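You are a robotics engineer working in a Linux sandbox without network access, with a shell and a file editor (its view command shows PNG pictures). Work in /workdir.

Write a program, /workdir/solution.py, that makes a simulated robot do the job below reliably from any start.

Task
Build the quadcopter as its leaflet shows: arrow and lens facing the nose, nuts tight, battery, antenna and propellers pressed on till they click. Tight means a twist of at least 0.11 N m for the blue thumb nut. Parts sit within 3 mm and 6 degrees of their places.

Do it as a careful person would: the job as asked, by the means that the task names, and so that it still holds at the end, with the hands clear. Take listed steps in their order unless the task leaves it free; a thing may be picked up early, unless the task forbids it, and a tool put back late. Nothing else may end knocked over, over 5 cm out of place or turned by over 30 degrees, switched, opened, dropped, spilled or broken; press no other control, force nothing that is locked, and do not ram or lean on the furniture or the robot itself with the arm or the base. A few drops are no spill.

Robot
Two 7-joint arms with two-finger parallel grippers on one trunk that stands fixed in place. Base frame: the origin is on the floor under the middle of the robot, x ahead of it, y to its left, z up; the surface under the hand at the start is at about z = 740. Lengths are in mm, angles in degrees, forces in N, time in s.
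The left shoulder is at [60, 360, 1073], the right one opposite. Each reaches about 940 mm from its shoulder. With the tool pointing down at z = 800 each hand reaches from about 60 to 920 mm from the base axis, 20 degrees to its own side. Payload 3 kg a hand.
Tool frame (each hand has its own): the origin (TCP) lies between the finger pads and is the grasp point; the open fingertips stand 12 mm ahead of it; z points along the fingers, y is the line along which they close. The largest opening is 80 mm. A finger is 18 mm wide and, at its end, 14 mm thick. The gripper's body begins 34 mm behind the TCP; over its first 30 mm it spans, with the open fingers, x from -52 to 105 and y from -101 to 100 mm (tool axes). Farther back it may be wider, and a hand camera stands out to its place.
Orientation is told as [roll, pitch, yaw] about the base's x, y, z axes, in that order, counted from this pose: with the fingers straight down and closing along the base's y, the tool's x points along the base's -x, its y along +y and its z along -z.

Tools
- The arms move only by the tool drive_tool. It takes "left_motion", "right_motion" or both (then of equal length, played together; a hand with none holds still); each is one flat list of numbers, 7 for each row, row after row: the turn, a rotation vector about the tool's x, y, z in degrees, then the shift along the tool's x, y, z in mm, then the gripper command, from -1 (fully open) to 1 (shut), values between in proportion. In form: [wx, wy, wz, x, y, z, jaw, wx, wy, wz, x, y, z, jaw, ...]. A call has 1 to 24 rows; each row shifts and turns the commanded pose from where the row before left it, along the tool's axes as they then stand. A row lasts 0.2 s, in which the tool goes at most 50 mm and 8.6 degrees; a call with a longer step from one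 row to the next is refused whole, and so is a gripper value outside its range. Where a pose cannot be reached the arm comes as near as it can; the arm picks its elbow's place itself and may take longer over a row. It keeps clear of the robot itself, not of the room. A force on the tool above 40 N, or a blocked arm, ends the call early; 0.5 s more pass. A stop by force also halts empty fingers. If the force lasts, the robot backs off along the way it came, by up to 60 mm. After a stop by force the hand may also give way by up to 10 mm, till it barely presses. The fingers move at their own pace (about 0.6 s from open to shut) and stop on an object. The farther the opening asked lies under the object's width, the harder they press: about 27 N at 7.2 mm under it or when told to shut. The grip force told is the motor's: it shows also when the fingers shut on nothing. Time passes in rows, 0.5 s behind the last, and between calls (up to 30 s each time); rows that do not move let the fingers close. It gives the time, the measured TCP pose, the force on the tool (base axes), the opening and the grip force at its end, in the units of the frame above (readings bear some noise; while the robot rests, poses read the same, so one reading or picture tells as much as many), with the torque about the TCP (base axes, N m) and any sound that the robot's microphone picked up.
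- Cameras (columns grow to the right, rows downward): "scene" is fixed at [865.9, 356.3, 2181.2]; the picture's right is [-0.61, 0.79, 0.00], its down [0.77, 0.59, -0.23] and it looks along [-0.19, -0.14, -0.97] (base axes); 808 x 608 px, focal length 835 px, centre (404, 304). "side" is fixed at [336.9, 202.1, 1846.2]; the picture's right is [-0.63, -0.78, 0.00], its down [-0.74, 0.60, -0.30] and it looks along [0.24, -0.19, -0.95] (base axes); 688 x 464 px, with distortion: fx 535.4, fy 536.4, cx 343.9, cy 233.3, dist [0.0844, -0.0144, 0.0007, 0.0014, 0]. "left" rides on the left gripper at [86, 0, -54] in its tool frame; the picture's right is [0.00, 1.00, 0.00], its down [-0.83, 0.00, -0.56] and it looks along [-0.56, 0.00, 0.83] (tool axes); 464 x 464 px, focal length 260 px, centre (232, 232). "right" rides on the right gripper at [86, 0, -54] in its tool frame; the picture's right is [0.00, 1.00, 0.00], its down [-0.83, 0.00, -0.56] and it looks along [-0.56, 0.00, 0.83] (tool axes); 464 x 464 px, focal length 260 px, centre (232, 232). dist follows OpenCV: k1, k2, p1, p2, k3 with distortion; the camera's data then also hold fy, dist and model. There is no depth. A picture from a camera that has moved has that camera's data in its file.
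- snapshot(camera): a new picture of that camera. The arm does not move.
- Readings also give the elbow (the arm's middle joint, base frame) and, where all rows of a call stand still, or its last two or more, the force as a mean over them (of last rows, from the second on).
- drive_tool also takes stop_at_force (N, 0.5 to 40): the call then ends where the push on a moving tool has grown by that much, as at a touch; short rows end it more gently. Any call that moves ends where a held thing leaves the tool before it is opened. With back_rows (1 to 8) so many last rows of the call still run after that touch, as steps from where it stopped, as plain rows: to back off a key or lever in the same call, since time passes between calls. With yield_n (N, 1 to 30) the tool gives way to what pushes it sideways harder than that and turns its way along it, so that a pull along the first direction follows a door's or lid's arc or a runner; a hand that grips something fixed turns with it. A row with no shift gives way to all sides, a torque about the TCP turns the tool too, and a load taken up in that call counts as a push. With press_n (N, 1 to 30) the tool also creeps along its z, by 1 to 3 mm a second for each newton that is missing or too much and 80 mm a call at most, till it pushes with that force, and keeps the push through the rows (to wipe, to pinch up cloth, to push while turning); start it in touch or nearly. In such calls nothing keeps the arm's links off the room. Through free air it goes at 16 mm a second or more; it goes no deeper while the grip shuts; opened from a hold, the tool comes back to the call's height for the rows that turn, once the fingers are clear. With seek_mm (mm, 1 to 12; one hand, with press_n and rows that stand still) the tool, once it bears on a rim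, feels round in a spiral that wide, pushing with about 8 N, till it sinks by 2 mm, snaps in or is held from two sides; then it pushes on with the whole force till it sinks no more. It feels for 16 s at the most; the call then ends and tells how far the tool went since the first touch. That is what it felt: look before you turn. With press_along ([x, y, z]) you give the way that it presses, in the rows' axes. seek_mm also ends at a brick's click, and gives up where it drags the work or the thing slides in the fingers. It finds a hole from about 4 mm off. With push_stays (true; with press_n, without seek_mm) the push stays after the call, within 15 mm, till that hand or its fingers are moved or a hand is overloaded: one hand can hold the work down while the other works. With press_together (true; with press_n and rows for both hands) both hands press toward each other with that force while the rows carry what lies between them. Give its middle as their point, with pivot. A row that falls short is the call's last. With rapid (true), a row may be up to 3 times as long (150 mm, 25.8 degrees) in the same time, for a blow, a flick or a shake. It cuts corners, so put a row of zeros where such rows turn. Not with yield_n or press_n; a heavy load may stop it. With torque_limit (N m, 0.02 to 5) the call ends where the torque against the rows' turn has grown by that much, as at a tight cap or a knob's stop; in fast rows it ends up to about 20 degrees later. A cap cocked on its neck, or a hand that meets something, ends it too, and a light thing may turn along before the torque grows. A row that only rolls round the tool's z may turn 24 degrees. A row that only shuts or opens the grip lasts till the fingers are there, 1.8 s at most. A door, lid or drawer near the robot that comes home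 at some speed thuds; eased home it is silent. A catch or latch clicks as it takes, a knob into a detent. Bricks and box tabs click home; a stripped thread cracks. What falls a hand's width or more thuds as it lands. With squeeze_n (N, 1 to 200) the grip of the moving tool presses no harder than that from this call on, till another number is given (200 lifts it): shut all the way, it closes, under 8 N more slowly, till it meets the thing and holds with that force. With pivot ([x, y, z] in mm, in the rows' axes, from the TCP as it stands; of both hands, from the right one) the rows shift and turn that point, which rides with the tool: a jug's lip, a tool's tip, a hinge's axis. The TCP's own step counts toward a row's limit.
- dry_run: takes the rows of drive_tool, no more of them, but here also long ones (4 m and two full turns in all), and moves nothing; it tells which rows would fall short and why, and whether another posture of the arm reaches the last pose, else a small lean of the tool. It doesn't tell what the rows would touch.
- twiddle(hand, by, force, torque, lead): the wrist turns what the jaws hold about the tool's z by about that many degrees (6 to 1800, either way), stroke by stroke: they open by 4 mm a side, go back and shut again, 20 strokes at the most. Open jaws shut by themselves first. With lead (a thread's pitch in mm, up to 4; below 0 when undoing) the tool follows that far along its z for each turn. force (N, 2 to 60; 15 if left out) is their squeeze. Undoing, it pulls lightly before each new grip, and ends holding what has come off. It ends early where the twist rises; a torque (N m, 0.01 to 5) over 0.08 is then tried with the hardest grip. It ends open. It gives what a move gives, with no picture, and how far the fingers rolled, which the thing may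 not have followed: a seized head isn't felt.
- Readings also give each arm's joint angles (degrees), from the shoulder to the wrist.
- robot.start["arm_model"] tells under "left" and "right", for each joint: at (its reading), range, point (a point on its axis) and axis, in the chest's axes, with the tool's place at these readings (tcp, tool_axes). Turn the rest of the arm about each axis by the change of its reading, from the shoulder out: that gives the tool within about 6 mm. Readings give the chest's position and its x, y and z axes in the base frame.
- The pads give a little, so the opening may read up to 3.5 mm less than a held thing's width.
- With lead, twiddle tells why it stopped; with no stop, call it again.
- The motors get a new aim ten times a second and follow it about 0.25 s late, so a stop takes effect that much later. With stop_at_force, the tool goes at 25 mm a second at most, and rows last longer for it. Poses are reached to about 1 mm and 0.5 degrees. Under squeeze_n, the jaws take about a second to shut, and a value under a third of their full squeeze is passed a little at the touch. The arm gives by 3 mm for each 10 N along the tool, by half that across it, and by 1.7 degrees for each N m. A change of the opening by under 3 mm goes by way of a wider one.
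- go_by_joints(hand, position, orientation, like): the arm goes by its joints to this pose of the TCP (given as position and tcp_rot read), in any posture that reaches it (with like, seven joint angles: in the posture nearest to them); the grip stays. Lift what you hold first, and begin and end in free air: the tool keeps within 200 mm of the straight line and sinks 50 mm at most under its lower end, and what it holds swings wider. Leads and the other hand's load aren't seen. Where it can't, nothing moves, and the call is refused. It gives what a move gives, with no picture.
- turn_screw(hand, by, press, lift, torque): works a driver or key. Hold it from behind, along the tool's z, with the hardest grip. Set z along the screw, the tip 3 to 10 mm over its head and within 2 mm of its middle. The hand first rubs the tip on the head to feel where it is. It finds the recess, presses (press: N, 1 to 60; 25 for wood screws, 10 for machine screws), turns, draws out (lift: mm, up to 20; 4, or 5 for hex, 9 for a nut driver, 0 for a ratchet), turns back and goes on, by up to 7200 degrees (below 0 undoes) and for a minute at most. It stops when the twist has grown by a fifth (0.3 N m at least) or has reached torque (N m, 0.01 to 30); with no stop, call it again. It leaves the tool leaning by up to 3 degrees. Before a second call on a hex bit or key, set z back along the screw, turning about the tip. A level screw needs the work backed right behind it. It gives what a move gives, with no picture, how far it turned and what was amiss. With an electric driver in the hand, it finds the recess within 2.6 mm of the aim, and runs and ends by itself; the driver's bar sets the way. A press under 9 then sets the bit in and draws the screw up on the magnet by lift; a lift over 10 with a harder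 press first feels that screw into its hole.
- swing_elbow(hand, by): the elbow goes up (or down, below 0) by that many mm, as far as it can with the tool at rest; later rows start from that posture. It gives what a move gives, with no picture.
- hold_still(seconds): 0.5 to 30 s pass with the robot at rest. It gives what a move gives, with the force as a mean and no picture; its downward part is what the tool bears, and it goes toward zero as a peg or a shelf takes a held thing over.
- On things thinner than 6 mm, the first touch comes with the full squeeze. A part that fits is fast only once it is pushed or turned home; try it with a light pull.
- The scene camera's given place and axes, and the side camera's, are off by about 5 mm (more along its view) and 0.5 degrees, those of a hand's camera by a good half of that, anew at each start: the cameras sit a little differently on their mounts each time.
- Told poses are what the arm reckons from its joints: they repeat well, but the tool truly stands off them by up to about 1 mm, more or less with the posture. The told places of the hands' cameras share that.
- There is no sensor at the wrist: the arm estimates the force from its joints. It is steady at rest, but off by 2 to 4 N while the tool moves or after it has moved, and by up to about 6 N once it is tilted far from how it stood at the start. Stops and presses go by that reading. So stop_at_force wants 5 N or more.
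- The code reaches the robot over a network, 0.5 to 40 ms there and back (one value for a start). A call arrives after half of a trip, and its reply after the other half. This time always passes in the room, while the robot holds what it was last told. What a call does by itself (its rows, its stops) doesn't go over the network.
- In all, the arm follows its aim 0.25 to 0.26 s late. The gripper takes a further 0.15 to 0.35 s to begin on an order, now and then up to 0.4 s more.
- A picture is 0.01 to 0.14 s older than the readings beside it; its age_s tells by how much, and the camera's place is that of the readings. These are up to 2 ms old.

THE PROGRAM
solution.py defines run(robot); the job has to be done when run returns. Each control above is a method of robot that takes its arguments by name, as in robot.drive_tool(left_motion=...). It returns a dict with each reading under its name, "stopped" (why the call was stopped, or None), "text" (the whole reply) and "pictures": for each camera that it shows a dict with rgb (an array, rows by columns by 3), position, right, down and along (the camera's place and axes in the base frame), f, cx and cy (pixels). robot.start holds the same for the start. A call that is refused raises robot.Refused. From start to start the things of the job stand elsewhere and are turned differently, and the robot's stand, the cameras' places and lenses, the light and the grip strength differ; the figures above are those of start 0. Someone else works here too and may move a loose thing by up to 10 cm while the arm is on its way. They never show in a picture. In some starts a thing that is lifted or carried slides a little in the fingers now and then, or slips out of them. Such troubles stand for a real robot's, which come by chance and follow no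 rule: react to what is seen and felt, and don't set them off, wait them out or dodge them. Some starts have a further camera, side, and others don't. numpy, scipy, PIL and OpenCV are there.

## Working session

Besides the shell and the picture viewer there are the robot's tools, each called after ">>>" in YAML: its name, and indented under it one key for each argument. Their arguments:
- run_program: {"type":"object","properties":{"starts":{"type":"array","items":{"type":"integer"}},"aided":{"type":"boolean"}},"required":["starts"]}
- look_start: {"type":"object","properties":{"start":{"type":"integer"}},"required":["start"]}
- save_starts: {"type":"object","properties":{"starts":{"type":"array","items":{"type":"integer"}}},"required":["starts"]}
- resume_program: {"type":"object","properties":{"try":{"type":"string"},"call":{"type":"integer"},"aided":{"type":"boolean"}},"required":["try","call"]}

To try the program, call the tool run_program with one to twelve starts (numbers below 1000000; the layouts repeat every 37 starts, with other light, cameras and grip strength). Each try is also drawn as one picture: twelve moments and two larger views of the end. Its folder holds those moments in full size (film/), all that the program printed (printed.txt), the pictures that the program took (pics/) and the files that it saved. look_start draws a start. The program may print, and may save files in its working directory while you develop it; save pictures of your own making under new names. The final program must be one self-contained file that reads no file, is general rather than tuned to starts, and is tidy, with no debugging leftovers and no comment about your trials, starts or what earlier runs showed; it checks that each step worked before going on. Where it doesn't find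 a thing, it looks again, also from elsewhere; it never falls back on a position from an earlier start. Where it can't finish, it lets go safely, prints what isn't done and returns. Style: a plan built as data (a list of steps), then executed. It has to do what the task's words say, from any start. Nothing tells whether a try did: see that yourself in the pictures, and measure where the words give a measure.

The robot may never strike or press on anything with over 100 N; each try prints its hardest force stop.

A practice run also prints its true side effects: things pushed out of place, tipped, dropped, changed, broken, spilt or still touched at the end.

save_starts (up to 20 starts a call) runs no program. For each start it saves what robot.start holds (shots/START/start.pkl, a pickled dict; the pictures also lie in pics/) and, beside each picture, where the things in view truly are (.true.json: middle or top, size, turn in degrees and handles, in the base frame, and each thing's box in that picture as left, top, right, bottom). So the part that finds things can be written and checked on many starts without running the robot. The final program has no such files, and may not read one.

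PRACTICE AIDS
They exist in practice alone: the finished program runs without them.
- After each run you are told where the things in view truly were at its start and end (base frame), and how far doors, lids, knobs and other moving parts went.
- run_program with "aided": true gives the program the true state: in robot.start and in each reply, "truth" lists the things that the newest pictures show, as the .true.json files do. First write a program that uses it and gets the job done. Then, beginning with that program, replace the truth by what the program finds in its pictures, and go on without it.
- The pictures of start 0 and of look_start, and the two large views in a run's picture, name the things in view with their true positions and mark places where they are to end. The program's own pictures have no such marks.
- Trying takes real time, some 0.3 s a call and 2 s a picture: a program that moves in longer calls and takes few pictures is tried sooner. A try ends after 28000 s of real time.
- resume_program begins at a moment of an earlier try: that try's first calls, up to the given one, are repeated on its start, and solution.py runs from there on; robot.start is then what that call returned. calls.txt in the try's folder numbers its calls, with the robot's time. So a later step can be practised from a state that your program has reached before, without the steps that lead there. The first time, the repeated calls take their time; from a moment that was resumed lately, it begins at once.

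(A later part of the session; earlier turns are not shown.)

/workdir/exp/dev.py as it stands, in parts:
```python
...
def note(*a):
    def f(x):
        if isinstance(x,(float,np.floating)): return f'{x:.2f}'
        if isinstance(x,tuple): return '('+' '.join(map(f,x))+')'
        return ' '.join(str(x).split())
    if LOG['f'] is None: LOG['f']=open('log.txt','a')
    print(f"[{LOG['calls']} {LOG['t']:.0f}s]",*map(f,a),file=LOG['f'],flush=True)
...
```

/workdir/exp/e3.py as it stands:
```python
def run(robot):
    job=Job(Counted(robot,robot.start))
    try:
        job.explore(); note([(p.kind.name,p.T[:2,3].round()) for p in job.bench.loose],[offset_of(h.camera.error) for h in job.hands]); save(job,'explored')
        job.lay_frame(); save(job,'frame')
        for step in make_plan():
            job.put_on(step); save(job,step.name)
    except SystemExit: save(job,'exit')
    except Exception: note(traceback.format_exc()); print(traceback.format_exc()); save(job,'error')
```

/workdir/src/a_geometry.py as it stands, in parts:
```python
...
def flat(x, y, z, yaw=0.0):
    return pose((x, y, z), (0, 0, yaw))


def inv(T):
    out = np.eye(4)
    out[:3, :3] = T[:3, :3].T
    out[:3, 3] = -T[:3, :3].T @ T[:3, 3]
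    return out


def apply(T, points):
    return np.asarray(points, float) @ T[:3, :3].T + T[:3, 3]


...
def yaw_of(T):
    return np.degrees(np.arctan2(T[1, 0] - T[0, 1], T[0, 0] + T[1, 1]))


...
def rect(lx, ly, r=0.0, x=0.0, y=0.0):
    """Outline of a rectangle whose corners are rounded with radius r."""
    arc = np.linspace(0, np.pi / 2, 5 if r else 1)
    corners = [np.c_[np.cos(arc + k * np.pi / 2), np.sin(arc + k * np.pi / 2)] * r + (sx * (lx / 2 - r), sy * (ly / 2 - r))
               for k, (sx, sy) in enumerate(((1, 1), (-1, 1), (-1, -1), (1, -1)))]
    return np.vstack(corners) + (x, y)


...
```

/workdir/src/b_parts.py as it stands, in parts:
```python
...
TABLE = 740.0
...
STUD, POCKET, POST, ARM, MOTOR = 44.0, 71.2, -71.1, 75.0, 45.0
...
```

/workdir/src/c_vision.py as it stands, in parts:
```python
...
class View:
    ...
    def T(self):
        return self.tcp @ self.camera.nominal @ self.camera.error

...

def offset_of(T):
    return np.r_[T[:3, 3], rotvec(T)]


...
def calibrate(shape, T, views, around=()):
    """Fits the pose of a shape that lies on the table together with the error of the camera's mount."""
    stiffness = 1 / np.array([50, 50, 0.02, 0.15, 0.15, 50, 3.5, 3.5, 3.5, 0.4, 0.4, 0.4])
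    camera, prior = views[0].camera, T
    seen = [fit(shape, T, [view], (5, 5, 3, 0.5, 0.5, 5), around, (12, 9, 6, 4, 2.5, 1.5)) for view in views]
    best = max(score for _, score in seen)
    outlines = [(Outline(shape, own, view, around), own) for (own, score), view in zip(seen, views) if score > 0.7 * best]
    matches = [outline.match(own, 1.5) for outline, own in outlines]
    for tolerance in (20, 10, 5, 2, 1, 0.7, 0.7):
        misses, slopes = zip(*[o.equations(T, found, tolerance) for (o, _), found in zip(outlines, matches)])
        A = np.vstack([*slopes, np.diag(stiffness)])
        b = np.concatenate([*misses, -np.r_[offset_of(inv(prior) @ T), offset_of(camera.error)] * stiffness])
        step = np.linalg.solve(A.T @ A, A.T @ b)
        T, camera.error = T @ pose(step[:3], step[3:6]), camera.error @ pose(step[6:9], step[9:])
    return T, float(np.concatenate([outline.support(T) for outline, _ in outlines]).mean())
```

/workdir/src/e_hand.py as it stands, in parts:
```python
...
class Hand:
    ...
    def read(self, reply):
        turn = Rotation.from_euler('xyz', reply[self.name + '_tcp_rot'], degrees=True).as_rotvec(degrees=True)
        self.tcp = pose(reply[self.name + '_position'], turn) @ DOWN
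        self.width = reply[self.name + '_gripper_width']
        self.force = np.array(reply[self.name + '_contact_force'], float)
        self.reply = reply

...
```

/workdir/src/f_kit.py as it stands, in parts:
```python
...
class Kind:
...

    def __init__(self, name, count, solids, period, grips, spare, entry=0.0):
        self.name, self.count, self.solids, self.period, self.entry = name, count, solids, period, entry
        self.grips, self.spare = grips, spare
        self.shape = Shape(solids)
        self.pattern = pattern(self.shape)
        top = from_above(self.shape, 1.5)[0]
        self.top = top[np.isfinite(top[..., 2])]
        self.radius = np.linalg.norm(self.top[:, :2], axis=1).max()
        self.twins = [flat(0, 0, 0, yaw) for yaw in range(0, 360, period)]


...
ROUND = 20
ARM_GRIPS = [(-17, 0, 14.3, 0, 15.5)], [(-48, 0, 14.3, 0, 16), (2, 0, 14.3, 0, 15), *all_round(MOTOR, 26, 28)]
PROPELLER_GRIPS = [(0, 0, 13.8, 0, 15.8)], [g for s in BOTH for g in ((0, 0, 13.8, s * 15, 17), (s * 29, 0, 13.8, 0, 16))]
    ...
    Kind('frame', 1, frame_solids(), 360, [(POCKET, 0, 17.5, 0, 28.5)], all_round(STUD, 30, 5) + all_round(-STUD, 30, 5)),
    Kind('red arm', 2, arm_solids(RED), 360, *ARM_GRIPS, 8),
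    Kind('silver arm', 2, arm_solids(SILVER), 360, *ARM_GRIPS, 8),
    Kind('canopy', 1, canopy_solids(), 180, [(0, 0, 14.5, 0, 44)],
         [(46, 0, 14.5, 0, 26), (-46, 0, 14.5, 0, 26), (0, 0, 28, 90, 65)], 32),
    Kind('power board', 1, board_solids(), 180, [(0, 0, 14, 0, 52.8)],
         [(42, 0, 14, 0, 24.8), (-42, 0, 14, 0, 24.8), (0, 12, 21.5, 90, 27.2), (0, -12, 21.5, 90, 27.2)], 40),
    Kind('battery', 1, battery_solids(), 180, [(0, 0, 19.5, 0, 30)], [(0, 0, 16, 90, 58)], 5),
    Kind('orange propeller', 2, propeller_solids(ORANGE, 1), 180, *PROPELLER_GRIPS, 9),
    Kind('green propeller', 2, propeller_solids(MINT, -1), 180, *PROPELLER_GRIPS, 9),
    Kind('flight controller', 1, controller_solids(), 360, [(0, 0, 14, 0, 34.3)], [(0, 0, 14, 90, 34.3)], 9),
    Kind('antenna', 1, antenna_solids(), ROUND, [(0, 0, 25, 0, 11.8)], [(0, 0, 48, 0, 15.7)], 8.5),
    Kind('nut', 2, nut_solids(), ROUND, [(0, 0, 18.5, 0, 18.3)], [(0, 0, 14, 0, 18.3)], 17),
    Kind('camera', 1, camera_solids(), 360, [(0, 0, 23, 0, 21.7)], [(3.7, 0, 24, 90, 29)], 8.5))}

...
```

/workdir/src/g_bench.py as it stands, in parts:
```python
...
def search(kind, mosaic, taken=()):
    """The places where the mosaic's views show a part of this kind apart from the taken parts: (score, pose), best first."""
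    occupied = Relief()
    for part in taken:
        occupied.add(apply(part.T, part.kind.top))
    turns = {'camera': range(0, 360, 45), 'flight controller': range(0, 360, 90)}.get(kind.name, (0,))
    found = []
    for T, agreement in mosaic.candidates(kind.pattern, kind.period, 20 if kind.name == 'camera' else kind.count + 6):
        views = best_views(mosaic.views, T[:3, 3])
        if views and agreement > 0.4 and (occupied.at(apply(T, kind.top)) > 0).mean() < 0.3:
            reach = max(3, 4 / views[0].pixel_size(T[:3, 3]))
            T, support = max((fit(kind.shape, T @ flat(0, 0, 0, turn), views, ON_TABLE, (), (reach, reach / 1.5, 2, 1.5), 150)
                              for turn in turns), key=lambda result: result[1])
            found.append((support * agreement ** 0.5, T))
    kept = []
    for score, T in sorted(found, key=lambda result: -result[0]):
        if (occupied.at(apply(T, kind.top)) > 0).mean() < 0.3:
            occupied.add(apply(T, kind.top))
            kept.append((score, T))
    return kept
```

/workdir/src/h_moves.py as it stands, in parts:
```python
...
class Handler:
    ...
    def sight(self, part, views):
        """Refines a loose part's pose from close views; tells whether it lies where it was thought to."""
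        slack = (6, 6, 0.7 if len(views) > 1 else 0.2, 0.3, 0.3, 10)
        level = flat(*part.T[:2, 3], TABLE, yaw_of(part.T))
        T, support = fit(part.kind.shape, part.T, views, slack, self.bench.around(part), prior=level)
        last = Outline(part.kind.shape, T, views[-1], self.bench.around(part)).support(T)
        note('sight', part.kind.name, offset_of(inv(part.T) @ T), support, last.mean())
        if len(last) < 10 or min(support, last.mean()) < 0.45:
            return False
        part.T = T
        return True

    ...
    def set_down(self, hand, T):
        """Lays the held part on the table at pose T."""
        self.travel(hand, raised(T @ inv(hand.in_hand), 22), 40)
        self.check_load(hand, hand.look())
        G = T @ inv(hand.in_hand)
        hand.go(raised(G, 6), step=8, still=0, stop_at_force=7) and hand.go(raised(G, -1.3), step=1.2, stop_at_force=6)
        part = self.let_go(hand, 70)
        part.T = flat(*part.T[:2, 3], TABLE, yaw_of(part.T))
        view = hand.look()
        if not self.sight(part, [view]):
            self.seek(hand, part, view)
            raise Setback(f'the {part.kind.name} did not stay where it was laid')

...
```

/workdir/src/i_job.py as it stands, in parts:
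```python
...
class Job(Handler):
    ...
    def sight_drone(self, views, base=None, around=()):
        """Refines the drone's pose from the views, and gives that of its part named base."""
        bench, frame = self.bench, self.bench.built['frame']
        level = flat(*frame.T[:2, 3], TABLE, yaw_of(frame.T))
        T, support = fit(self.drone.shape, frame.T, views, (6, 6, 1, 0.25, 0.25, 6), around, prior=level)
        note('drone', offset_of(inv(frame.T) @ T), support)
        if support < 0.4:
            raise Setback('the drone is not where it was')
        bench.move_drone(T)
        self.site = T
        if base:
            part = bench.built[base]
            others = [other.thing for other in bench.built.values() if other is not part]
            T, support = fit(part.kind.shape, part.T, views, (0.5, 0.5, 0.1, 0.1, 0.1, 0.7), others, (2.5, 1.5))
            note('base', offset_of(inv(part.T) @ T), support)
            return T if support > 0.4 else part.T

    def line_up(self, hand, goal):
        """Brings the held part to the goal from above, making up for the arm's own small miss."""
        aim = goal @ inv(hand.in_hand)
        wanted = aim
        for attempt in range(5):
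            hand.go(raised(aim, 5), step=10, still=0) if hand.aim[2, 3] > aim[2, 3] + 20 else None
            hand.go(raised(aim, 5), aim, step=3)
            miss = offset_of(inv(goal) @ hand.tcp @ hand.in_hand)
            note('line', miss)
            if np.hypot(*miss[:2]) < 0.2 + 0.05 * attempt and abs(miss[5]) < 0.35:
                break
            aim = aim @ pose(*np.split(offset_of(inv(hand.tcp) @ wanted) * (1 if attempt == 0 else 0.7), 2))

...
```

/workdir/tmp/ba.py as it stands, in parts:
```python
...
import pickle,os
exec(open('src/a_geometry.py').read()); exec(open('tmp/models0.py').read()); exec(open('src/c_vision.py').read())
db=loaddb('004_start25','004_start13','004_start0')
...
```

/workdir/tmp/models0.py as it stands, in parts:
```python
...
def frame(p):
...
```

```bash
cd /workdir && python - <<'EOF'
def sub(f,*pairs):
    s=open(f).read()
    for a,b in zip(pairs[::2],pairs[1::2]):
        assert a in s,(f,a)
        s=s.replace(a,b)
    open(f,'w').write(s)
open('tmp/sub.py','w').write('''def sub(f,*pairs):
    f='/workdir/'+f; s=open(f).read()
    for a,b in zip(pairs[::2],pairs[1::2]):
        assert a in s,(f,a)
        s=s.replace(a,b)
    open(f,'w').write(s)
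def between(f,a,b,new):
    f='/workdir/'+f; s=open(f).read(); i=s.index(a); j=s.index(b,i) if b else len(s)
    open(f,'w').write(s[:i]+new+s[j:])
''')
sub('src/c_vision.py',"def offset_of(T):","def levelled(T):\n    return flat(*T[:2, 3], TABLE, yaw_of(T))\n\n\ndef offset_of(T):","camera, prior = views[0].camera, T","camera, prior = views[0].camera, levelled(T)")
sub('src/g_bench.py',"found.append((support * agreement ** 0.5, T))","found.append((support * agreement ** 0.5, levelled(T)))")
sub('src/h_moves.py',"        level = flat(*part.T[:2, 3], TABLE, yaw_of(part.T))\n","","prior=level)","prior=levelled(part.T))","part.T = flat(*part.T[:2, 3], TABLE, yaw_of(part.T))","part.T = levelled(part.T)")
sub('src/i_job.py',"        level = flat(*frame.T[:2, 3], TABLE, yaw_of(frame.T))\n","","prior=level)","prior=levelled(frame.T))",
"""            miss = offset_of(inv(goal) @ hand.tcp @ hand.in_hand)
            note('line', miss)
            if np.hypot(*miss[:2]) < 0.2 + 0.05 * attempt and abs(miss[5]) < 0.35:""","""            miss = apply(inv(goal) @ hand.tcp @ hand.in_hand, hand.held.kind.holes) - hand.held.kind.holes
            note('line', offset_of(inv(goal) @ hand.tcp @ hand.in_hand))
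            if np.linalg.norm(miss[:, :2], axis=1).max() < 0.3 + 0.05 * attempt:""")
sub('src/f_kit.py',"ARM_GRIPS = [(-17, 0, 14.3, 0, 15.5)], [(-48, 0, 14.3, 0, 16), (2, 0, 14.3, 0, 15),","ARM_GRIPS = [(-5, 0, 14.3, 0, 14.5)], [(-48, 0, 14.3, 0, 16), (-28, 0, 14.3, 0, 16),",
"spare, entry=0.0):","spare, entry=0.0, holes=((0, 0),)):","        self.grips, self.spare = grips, spare\n","        self.grips, self.spare, self.holes = grips, spare, np.c_[np.array(holes), np.zeros(len(holes))]\n",
"*ARM_GRIPS, 8)","*ARM_GRIPS, 8, [(22 - ARM, 0), (46 - ARM, 0)])","65)], 32)","65)], 32, [(STUD, 0), (-STUD, 0)])","27.2)], 40)","27.2)], 40, [(STUD, 0), (-STUD, 0)])",
"58)], 5)","58)], 5, rect(58, 30))","34.3)], 9)","34.3)], 9, rect(24, 24))","29)], 8.5)","29)], 8.5, rect(22, 22))")
EOF
python build.py exp/dev.py exp/e3.py && python -c "import solution"
```

```text
built 11 files
```

>>> run_program:
  starts: [0]
  aided: true

```text
start 0: the program ran to its end; ended at 183 s after 121 calls; force stops 0; side effects: none; picture: runs/010_start0/film.png
truly, at the start (base frame, mm): carbon frame middle [550.0, 80.0, 766.0], turned -85.0 degrees; red motor arm middle [882.0, 426.0, 760.0], turned -61.0 degrees; silver motor arm middle [611.0, 459.0, 760.0], turned -99.0 degrees; red motor arm middle [519.0, 437.0, 760.0], turned -63.0 degrees; silver motor arm middle [664.0, 279.0, 760.0], turned -180.0 degrees; green power board middle [562.0, 209.0, 748.0], turned 96.0 degrees; blue flight controller middle [753.0, 209.0, 744.0], turned -144.0 degrees; white camera middle [782.0, -195.0, 754.0], turned -84.0 degrees; green canopy middle [767.0, 361.0, 750.0], turned 92.0 degrees; orange propeller middle [561.0, -33.0, 745.0], turned 114.0 degrees; green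 propeller middle [681.0, -193.0, 745.0], turned 96.0 degrees; orange propeller middle [405.0, -227.0, 745.0], turned -2.0 degrees; green propeller middle [511.0, -305.0, 745.0], turned -115.0 degrees; blue thumb nut middle [817.0, -276.0, 746.0], turned 93.0 degrees; blue thumb nut middle [571.0, -169.0, 746.0], turned -147.0 degrees; yellow banded battery middle [668.0, -71.0, 753.0], turned 40.0 degrees
truly, at the end (base frame, mm): carbon frame middle [367.0, 69.0, 766.0], turned -70.0 degrees; red motor arm middle [638.0, 300.0, 760.0], turned -31.0 degrees; silver motor arm middle [611.0, 459.0, 760.0], turned -99.0 degrees; red motor arm middle [301.0, 100.0, 760.0], turned 155.0 degrees; silver motor arm middle [338.0, 2.0, 760.0], turned -115.0 degrees; green power board middle [562.0, 209.0, 748.0], turned 96.0 degrees; blue flight controller middle [753.0, 209.0, 744.0], turned -144.0 degrees; white camera middle [782.0, -195.0, 754.0], turned -84.0 degrees; green canopy middle [767.0, 361.0, 750.0], turned 92.0 degrees; orange propeller middle [561.0, -33.0, 745.0], turned 114.0 degrees; green propeller middle [681.0, -193.0, 745.0], turned 96.0 degrees; orange propeller middle [405.0, -227.0, 745.0], turned -2.0 degrees; green propeller middle [511.0, -305.0, 745.0], turned -115.0 degrees; blue thumb nut middle [817.0, -276.0, 746.0], turned 93.0 degrees; blue thumb nut middle [571.0, -169.0, 746.0], turned -147.0 degrees; yellow banded battery middle [668.0, -71.0, 753.0], turned 40.0 degrees
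Traceback (most recent call last):
  File "solution.py", line 1462, in run
    job.put_on(step); save(job,step.name)
    ~~~~~~~~~~^^^^^^
  File "solution.py", line 1379, in put_on
    hand, index = self.fetch(part, goals)
                  ~~~~~~~~~~^^^^^^^^^^^^^
  File "solution.py", line 1320, in fetch
    self.take(part, best[1])
    ~~~~~~~~~^^^^^^^^^^^^^^^
  File "solution.py", line 1168, in take
    raise Setback(f'a finger came down on something beside the {part.kind.name}')
<run_path>.Setback: a finger came down on something beside the red arm
```

```bash
cd /workdir && cut -c1-200 runs/010_start0/log.txt | grep -v ' line \| sight \| shut \| down ' | head -130
```

```text
[39 54s] [('frame', array([552., 81.])), ('red arm', array([883., 425.])), ('red arm', array([520., 438.])), ('silver arm', array([663., 280.])), ('silver arm', array([611., 459.])), ('canopy', array(
[39 54s] SAVED explored
[39 54s] site [ 370. 70. 740. -0. -0. -160.] left [ 71.2 -0. 17.5 0. -0. 180. ] 0.56
[47 85s] held [-0.02 0.25 0.18 -0.04 -0.11 0.1 ] 0.81 [ 71.71 -0.38 16.57 0.16 -0.47 179.99]
[50 88s] load [-0.08 -0.02 0.01 0. -0.01 -0.05] 0.81
[56 96s] SAVED frame
[56 96s] fetch red arm [519.92 437.54] (2.34 0.19 left)
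[64 106s] held [ 0.1 -0.21 -0.08 0.37 -0.14 0.21] 0.73 [-5.04 0.32 14.87 -0.38 0.27 -0.18]
[67 112s] load [-0.23 0.02 -0.01 -0.03 0.34 0.01] 0.71
[67 112s] drone [ 0.22 -0.02 0.6 0.24 -0.11 0.03] 0.82
[67 112s] base [ 0.01 -0.01 -0.02 0.01 -0.02 0.01] 0.82
[69 113s] load [-0.05 -0.02 -0.01 -0.06 0.07 -0.04] 0.59
[69 113s] drone [-0.06 -0.12 -0.3 -0.03 -0.12 0.03] 0.73
[69 113s] base [-0.01 -0. 0. 0.01 -0.03 0. ] 0.72
[71 118s] lower [-0.09 0.54 -0.49 -0.14 0.3 -0.06] [-0.1 0.1 4. ] None []
[75 122s] drone [0.44 0.56 0.15 0.07 0.14 0.2 ] 0.80
[75 122s] base [-0. 0. -0.01 0.02 -0.02 0.01] 0.77
[75 122s] RESULT front right arm [ 0.31 0.07 -0.48 0.02 -0.18 -0.31] 0.78
[75 122s] SAVED front right arm
[75 122s] fetch silver arm [663.15 279.54] (1.93 0.85 left)
[83 132s] held [ 0.17 -0.28 0.05 0.31 -0.06 -0.16] 0.63 [-4.53 0.34 14.67 -0.34 0.04 0.09]
[86 137s] load [-0.04 0.01 0. 0.02 0.02 -0.01] 0.70
[86 137s] drone [ 0.13 -0.63 -0.03 -0.13 0.35 -0.02] 0.82
[86 137s] base [-0. -0.02 0.02 -0. 0.01 -0.01] 0.86
[88 139s] load [-0.05 0.01 0.01 0.03 -0.01 0.04] 0.67
[88 139s] drone [ 0.09 -0.03 -0.01 0.07 -0.11 0.01] 0.78
[88 139s] base [-0. -0.01 0.02 0. -0. -0.01] 0.80
[93 148s] lower [ 0.34 0.17 -0.1 0.06 -0.29 -0.25] [-1. 0.4 1.3] stopped in row 14 (left hand): the force on the tool changed by as much as was asked; the commanded pose now lies on the row's line, as
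[97 153s] drone [-0.27 0.09 0.05 -0.06 0.14 0.08] 0.83
[97 153s] base [-0.02 -0.01 -0. 0. 0. -0.04] 0.81
[97 153s] RESULT front left arm [ 0.09 0.09 -0.19 0.25 -0.37 -0.32] 0.79
[97 153s] SAVED front left arm
[97 153s] fetch red arm [882.89 425.48] None
[97 153s] shift red arm left [-49.38 -0.97 18.21 6.98 -9.99 0.61] 9.78
[105 164s] held [ 1.36 0.77 0.04 1.6 -0.59 0.83] 0.74 [-50.43 -0.39 17.47 4.77 -9.8 -0.16]
[108 168s] load [-0.03 0.08 -0. 0.55 0.01 -0.02] 0.81
[114 175s] fetch red arm [638.5 299.2] (1.34 0.13 left)
[121 183s] SAVED error
```

```bash
cd /workdir && wc -l src/*.py exp/*.py && tail -30 runs/010_start0/log.txt
```

```text
  158 src/a_geometry.py
  101 src/b_parts.py
  211 src/c_vision.py
  181 src/d_search.py
  120 src/e_hand.py
   89 src/f_kit.py
   84 src/g_bench.py
  321 src/h_moves.py
  156 src/i_job.py
   34 exp/dev.py
   15 exp/dev0.py
   76 exp/e1.py
   17 exp/e2.py
    9 exp/e3.py
 1572 total
[86 137s] load [-0.04 0.01 0. 0.02 0.02 -0.01] 0.70
[86 137s] drone [ 0.13 -0.63 -0.03 -0.13 0.35 -0.02] 0.82
[86 137s] base [-0. -0.02 0.02 -0. 0.01 -0.01] 0.86
[88 139s] load [-0.05 0.01 0.01 0.03 -0.01 0.04] 0.67
[88 139s] drone [ 0.09 -0.03 -0.01 0.07 -0.11 0.01] 0.78
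[88 139s] base [-0. -0.01 0.02 0. -0. -0.01] 0.80
[89 141s] line [ 0.02 -0.66 -0.11 -0.04 -0.19 -0.25]
[90 142s] line [0.72 0.26 0.25 0.16 0.31 0.25]
[91 144s] line [ 0.27 -0.49 0.38 -0.04 -0.09 0.25]
[92 145s] line [ 0.03 -0.08 0.17 -0.04 0.01 -0.25]
[93 148s] lower [ 0.34 0.17 -0.1 0.06 -0.29 -0.25] [-1. 0.4 1.3] stopped in row 14 (left hand): the force on the tool changed by as much as was asked; the commanded pose now lies on the row's line, as far along as the tool got []
[97 153s] drone [-0.27 0.09 0.05 -0.06 0.14 0.08] 0.83
[97 153s] base [-0.02 -0.01 -0. 0. 0. -0.04] 0.81
[97 153s] RESULT front left arm [ 0.09 0.09 -0.19 0.25 -0.37 -0.32] 0.79
[97 153s] SAVED front left arm
[97 153s] fetch red arm [882.89 425.48] None
[97 153s] shift red arm left [-49.38 -0.97 18.21 6.98 -9.99 0.61] 9.78
[99 158s] sight red arm [ 0.02 -0.4 -0.01 0.09 -0.06 -0.12] 0.81 0.80
[101 159s] sight red arm [-0.24 0.07 0.33 0.05 0.01 -0.02] 0.78 0.77
[103 162s] down [ 0.13 -1.27 1.35 0.55 -0.36 -0.01] [-0.4 -1.4 0.9] stopped in row 5 (left hand): the force on the tool changed by as much as was asked; the commanded pose now lies on the row's line, as far along as the tool got
[104 164s] shut 15.50 16 [-0.2 -2. 0.8]
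[105 164s] held [ 1.36 0.77 0.04 1.6 -0.59 0.83] 0.74 [-50.43 -0.39 17.47 4.77 -9.8 -0.16]
[108 168s] load [-0.03 0.08 -0. 0.55 0.01 -0.02] 0.81
[114 175s] sight red arm [-1.18 0.5 -0.08 0.13 -0.06 -0.88] 0.80 0.81
[114 175s] fetch red arm [638.5 299.2] (1.34 0.13 left)
[116 177s] sight red arm [ 0.19 0.35 0.1 -0.04 -0.06 -0. ] 0.86 0.86
[118 178s] sight red arm [ 0.06 -0.15 -0.21 0.05 -0.23 0.06] 0.84 0.82
[120 182s] down [-0.48 -0.43 -3.43 0.74 -0.16 0.09] [-0.2 -1.6 1.8] None
[121 183s] Traceback (most recent call last): File "solution.py", line 1462, in run job.put_on(step); save(job,step.name) ~~~~~~~~~~^^^^^^ File "solution.py", line 1379, in put_on hand, index = self.fetch(part, goals) ~~~~~~~~~~^^^^^^^^^^^^^ File "solution.py", line 1320, in fetch self.take(part, best[1]) ~~~~~~~~~^^^^^^^^^^^^^^^ File "solution.py", line 1168, in take raise Setback(f'a finger came down on something beside the {part.kind.name}') <run_path>.Setback: a finger came down on something beside the red arm
[121 183s] SAVED error
```

```bash
cd /workdir && cat src/a_geometry.py src/b_parts.py
```

```text
import collections
import functools
import itertools

import cv2
import numpy as np
from scipy.spatial import ConvexHull, cKDTree
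from scipy.spatial.transform import Rotation


# ---------------------------------------------------------------- poses (4 x 4 matrices, mm and degrees)

def pose(p=(0, 0, 0), rot=(0, 0, 0)):
    """The pose with position p and rotation vector rot."""
    T = np.eye(4)
    T[:3, :3] = Rotation.from_rotvec(np.array(rot, float), degrees=True).as_matrix()
    T[:3, 3] = p
    return T


def flat(x, y, z, yaw=0.0):
    return pose((x, y, z), (0, 0, yaw))


def inv(T):
    out = np.eye(4)
    out[:3, :3] = T[:3, :3].T
    out[:3, 3] = -T[:3, :3].T @ T[:3, 3]
    return out


def apply(T, points):
    return np.asarray(points, float) @ T[:3, :3].T + T[:3, 3]


def shifted(T, by):
    out = T.copy()
    out[:3, 3] += by
    return out


def rotvec(T):
    return Rotation.from_matrix(T[:3, :3]).as_rotvec(degrees=True)


def yaw_of(T):
    return np.degrees(np.arctan2(T[1, 0] - T[0, 1], T[0, 0] + T[1, 1]))


def tilt_of(T):
    return np.degrees(np.arccos(np.clip(T[2, 2], -1, 1)))


def wrap(angle, period=360.0):
    return (angle + period / 2) % period - period / 2


def unit(v):
    return v / np.maximum(np.linalg.norm(v, axis=-1, keepdims=True), 1e-9)


def nudged(T, step):
    """T shifted by step[:3] and turned about its own origin by step[3:], both in the outer axes."""
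    out = pose(rot=step[3:]) @ T
    out[:3, 3] = T[:3, 3] + step[:3]
    return out


# ---------------------------------------------------------------- shapes made of convex solids

def circle(r, x=0.0, y=0.0, n=20):
    a = (np.arange(n) + 0.5) * 2 * np.pi / n
    return np.c_[np.cos(a), np.sin(a)] * r * (1 + 3.3 / n ** 2) + (x, y)


def rect(lx, ly, r=0.0, x=0.0, y=0.0):
    """Outline of a rectangle whose corners are rounded with radius r."""
    arc = np.linspace(0, np.pi / 2, 5 if r else 1)
    corners = [np.c_[np.cos(arc + k * np.pi / 2), np.sin(arc + k * np.pi / 2)] * r + (sx * (lx / 2 - r), sy * (ly / 2 - r))
               for k, (sx, sy) in enumerate(((1, 1), (-1, 1), (-1, -1), (1, -1)))]
    return np.vstack(corners) + (x, y)


def turned(outline, angle):
    return outline @ flat(0, 0, 0, angle)[:2, :2].T


def solid(colour, *levels):
    """The convex hull of outlines at given heights: solid(colour, (outline, z), (outline, z), ...)."""
    return np.vstack([np.c_[outline, np.full(len(outline), z)] for outline, z in levels]), colour


def prism(colour, outline, z0, z1):
    return solid(colour, (outline, z0), (outline, z1))


def decal(colour, outline, z):
    return prism(colour, outline, z - 0.05, z + 0.03)


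def lathe(colour, profile, x=0.0, y=0.0, n=20):
    return solid(colour, *[(circle(r, x, y, n), z) for r, z in profile])


def walls(colour, lx, ly, r, inner_x, inner_y, z0, z1, x=0.0):
    """Four walls round a rectangular pocket."""
    outer = rect(lx, ly, r, x)
    inner = rect(inner_x, inner_y, 0, x)
    n = len(outer) // 4
    ring = np.vstack([outer, outer])
    return [prism(colour, np.vstack([ring[k * n + n // 2:k * n + n + n // 2 + 1], inner[[k, (k + 1) % 4]]]), z0, z1)
            for k in range(4)]


class Shape:
    """Coloured convex solids, with points along their edges, that rays can be cast at."""

    def __init__(self, solids):
        self.corners = [points for points, _ in solids]
        self.colours = np.array([colour for _, colour in solids], float)
        self.planes, samples = [], []
        for index, points in enumerate(self.corners):
            hull = ConvexHull(points)
            self.planes.append(np.unique(hull.equations.round(5), axis=0))
            normals = hull.equations[:, :3]
            for face, side in zip(*np.nonzero(hull.neighbors > np.arange(len(normals))[:, None])):
                other = hull.neighbors[face, side]
                a, b = points[np.delete(hull.simplices[face], side)]
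                length = np.linalg.norm(b - a)
                if normals[face] @ normals[other] < 0.9999 and length > 0.2:
                    n = int(np.ceil(length))
                    rest = np.r_[(b - a) / length, normals[face], normals[other], length / n, index]
                    samples.append(np.c_[a + np.outer((np.arange(n) + 0.5) / n, b - a), np.tile(rest, (n, 1))])
        self.points, self.tangents, self.left, self.right, lengths, owners = np.split(
            np.vstack(samples), [3, 6, 9, 12, 13], axis=1)
        self.lengths, self.owners = lengths[:, 0], owners[:, 0].astype(int)
        self.centres = np.array([(c.min(0) + c.max(0)) / 2 for c in self.corners])
        self.radii = np.array([np.linalg.norm(c - m, axis=1).max() for c, m in zip(self.corners, self.centres)])
        self.low, self.high = self.points.min(0), self.points.max(0)

    def cast(self, origin, rays):
        """For each unit ray: the distance to the first solid, its index (-1 for none) and the normal there."""
        depth = np.full(len(rays), np.inf)
        which = np.full(len(rays), -1)
        normal = np.zeros((len(rays), 3))
        offsets = self.centres - origin
        near = (offsets ** 2).sum(1)[:, None] - (offsets @ rays.T) ** 2 < self.radii[:, None] ** 2
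        for index in np.flatnonzero(near.any(1)):
            chosen = np.flatnonzero(near[index])
            planes = self.planes[index]
            slope = rays[chosen] @ planes[:, :3].T
            t = -(planes[:, :3] @ origin + planes[:, 3]) / np.where(slope == 0, 1e-12, slope)
            entries = np.where(slope < 0, t, -np.inf)
            entry = entries.max(1)
            hit = (entry > 0) & (entry < np.where(slope >= 0, t, np.inf).min(1)) & (entry < depth[chosen])
            chosen = chosen[hit]
            depth[chosen], which[chosen], normal[chosen] = entry[hit], index, planes[entries[hit].argmax(1), :3]
        return depth, which, normal


# ---------------------------------------------------------------- the kit: x points to the nose, z up from a part's foot

TABLE = 740.0
MAT, HOLE, BLACK, CARBON, CHIP, CELL = (105, 128, 152), (10, 11, 13), (22, 22, 23), (52, 50, 50), (62, 60, 60), (68, 68, 70)
STEEL, SILVER, WHITE, GOLD, YELLOW = (135, 133, 126), (185, 186, 190), (225, 222, 214), (160, 125, 42), (205, 158, 45)
RED, ORANGE, GREEN, MINT, BLUE = (175, 32, 30), (225, 105, 35), (42, 115, 66), (145, 182, 135), (32, 75, 155)
BOTH = (1, -1)
STUD, POCKET, POST, ARM, MOTOR = 44.0, 71.2, -71.1, 75.0, 45.0


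def frame_solids():
    out = [prism(CARBON, rect(168.2, 46, 10, 2), 0.6, 3.7)]
    for angle in (45, 135, 225, 315):
        out.append(prism(CARBON, turned(np.vstack([circle(11, 46, n=24), circle(11, 20)]), angle), 0.6, 3.7))
        out += [lathe(STEEL, [(2.3, 3.7), (2.3, 9.7), (1.35, 11.7)], *turned(np.array([r, 0]), angle), n=12) for r in (22, 46)]
    for s in BOTH:
        out += [lathe((90, 89, 85), [(2.5, 3.7), (2.5, 33.7)], s * STUD, n=12),
                lathe(STEEL, [(2.5, 33.7), (2.5, 49.8), (1.4, 51.8)], s * STUD, n=12)]
    return out + walls(ORANGE, 28.5, 28.5, 2.5, 22.6, 22.6, 3.7, 12.1, POCKET) + [
        lathe((35, 35, 35), [(7.45, 3.7), (7.45, 11.8)], POST), lathe(GOLD, [(3, 11.8), (3, 18.2), (1.3, 20.3)], POST, n=12)]


def arm_solids(colour):
    def beam(*stations):
        return prism(CARBON, np.array([(x, s * w) for x, w in stations for s in BOTH]), 4.2, 12)
    return [beam((-61, 8), (-24.5, 8), (-6, 7)), beam((-6, 7), (MOTOR, 8.9)),
            lathe(CARBON, [(14.9, 4.2), (14.9, 12)], MOTOR, n=24), prism((35, 35, 36), rect(43.5, 23.8, 6, 35.5), 0, 3.8),
            lathe((35, 35, 36), [(14, 12), (14, 16.6)], MOTOR, n=24),
            lathe(colour, [(14, 16.6), (14, 29.8), (11.8, 32)], MOTOR, n=28),
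            lathe(STEEL, [(2.5, 32), (2.5, 39), (1.35, 41)], MOTOR, n=12), decal(WHITE, rect(6.1, 8.1, 0, -13), 13.6),
            *[decal(HOLE, circle(2.8, r - ARM), 12) for r in (22, 46)],
            *[decal((95, 50, 35), turned(circle(1.9, 9.4, n=10), a) + (MOTOR, 0), 32) for a in range(0, 360, 60)]]


def board_solids():
    out = []
    for outline in (rect(106.6, 24.8, 8.3), rect(58.8, 52.8, 7.4)):
        out += [prism(GREEN, outline, 6.4, 8), prism((85, 87, 90), outline, 0, 6.4)]
    for s in BOTH:
        out += [decal(HOLE, circle(2.9, s * STUD), 8), decal(CHIP, rect(7.3, 12.3, 0, s * 26), 8.35)]
        out += [decal(CHIP, rect(5.3, 4.8, 0, x, s * 22.5), 8.35) for x in range(-20, 21, 8)]
        out += [lathe(STEEL, [(1.6, 8), (1.6, 15), (0.75, 17)], s * 12, k * 12, 10) for k in BOTH]
    return out


def controller_solids():
    return [prism(BLUE, rect(34.3, 34.3, 4), 2.5, 8), prism((22, 35, 65), rect(34, 34, 4), 0, 2.5),
            *[decal(HOLE, circle(1.95, a * 12, b * 12), 8) for a in BOTH for b in BOTH],
            decal(CHIP, rect(9.2, 9.2, 0, -8), 8.3), *[decal(CHIP, rect(5.2, 3.2, 0, -1, s * 12), 8.3) for s in BOTH],
            decal(WHITE, rect(7, 5.2, 0, 2.45), 8), decal(WHITE, np.array([(5.9, 7.1), (5.9, -7.1), (15.6, 0)]), 8)]


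def camera_solids():
    lens, _ = lathe(BLACK, [(6.85, 10.8), (6.85, 17.2), (5.85, 18.2)])
    return [prism(WHITE, rect(21.7, 21.7, 2), 0, 27.2), (lens[:, [2, 0, 1]] + (0, 0, 18), BLACK)]


def canopy_solids():
    return [prism(MINT, rect(108, 26, 9), 0, 14.9), prism(MINT, rect(73.6, 44, 7.7), 0, 14.9),
            *walls(MINT, 65, 37, 3, 59, 31, 14.9, 19.9), *[decal(HOLE, circle(2.85, s * STUD), 14.9) for s in BOTH],
            *[decal((190, 145, 50), rect(3, 12, 0, s * 8), 14.9) for s in BOTH]]


def nut_solids():
    return [lathe(BLUE, [(9.15, 2.6), (9.15, 11.7)], n=24), lathe(BLUE, [(6, 0), (6, 2.6)]), decal(HOLE, circle(2.6), 11.7)]


def battery_solids():
    return [prism(CELL, rect(58, 30, 2.2), 0, 25), *[prism(YELLOW, rect(5.2, 30.2, 0, s * 23), 8.5, 25.1) for s in BOTH]]


def antenna_solids():
    return [lathe(GOLD, [(6.3, 0), (6.3, 12)]), lathe(BLACK, [(5.9, 12), (5.9, 23.7), (2.5, 26.4)]),
            lathe(BLACK, [(2.5, 26.4), (2.5, 43.7)], n=12), lathe(RED, [(6.2, 43.7), (7.85, 45.3), (7.85, 54.5), (4.9, 57.5)])]


def propeller_solids(colour, twist):
    stations = (6.5, 18, 29, 41, 51, 57, 59.5)
    stripes = (43.2, 46.7, 49.9, 53.4)

    def section(x):
        width = np.interp(x, stations, (4.1, 6.5, 8.05, 7.2, 5.4, 3.1, 1.5))
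        rise = np.interp(x, stations, (2.4, 2.9, 2.5, 1.7, 1.15, 0.7, 0.5))
        return [(x, s * width, 5.2 + twist * s * rise + t) for s in BOTH for t in (-0.5, 0.5)]
    out = [lathe(colour, [(7.9, 0), (7.9, 9.2)]), decal(HOLE, circle(2.5), 9.2)]
    cuts = sorted(stations + stripes)
    for a, b in zip(cuts, cuts[1:]):
        shade = WHITE if np.searchsorted(stripes, (a + b) / 2) % 2 else colour
        out += [(np.array(section(a) + section(b)) * (s, s, 1), shade) for s in BOTH]
    return out


def finger_solids():
    """The finger on the tool's +y side, with its face at y = 0, drawn a little fat."""
    def block(colour, *levels):
        return solid(colour, *[(rect(lx, y1 - y0, 0, 0, (y0 + y1) / 2), z) for lx, y0, y1, z in levels])
    return [block((24, 24, 24), (18, -1, 9, -6), (18, -1, 9, 9), (11, -1, 9, 13)),
            block((120, 122, 122), (18, 8, 15, -6), (18, 8, 15, 9), (11, 8, 15, 13)),
            block((120, 122, 122), (19, 7, 16, -5), (21, 14, 26, -22)), block((120, 122, 122), (22, 8, 26, -20), (22, 8, 26, -38))]
```

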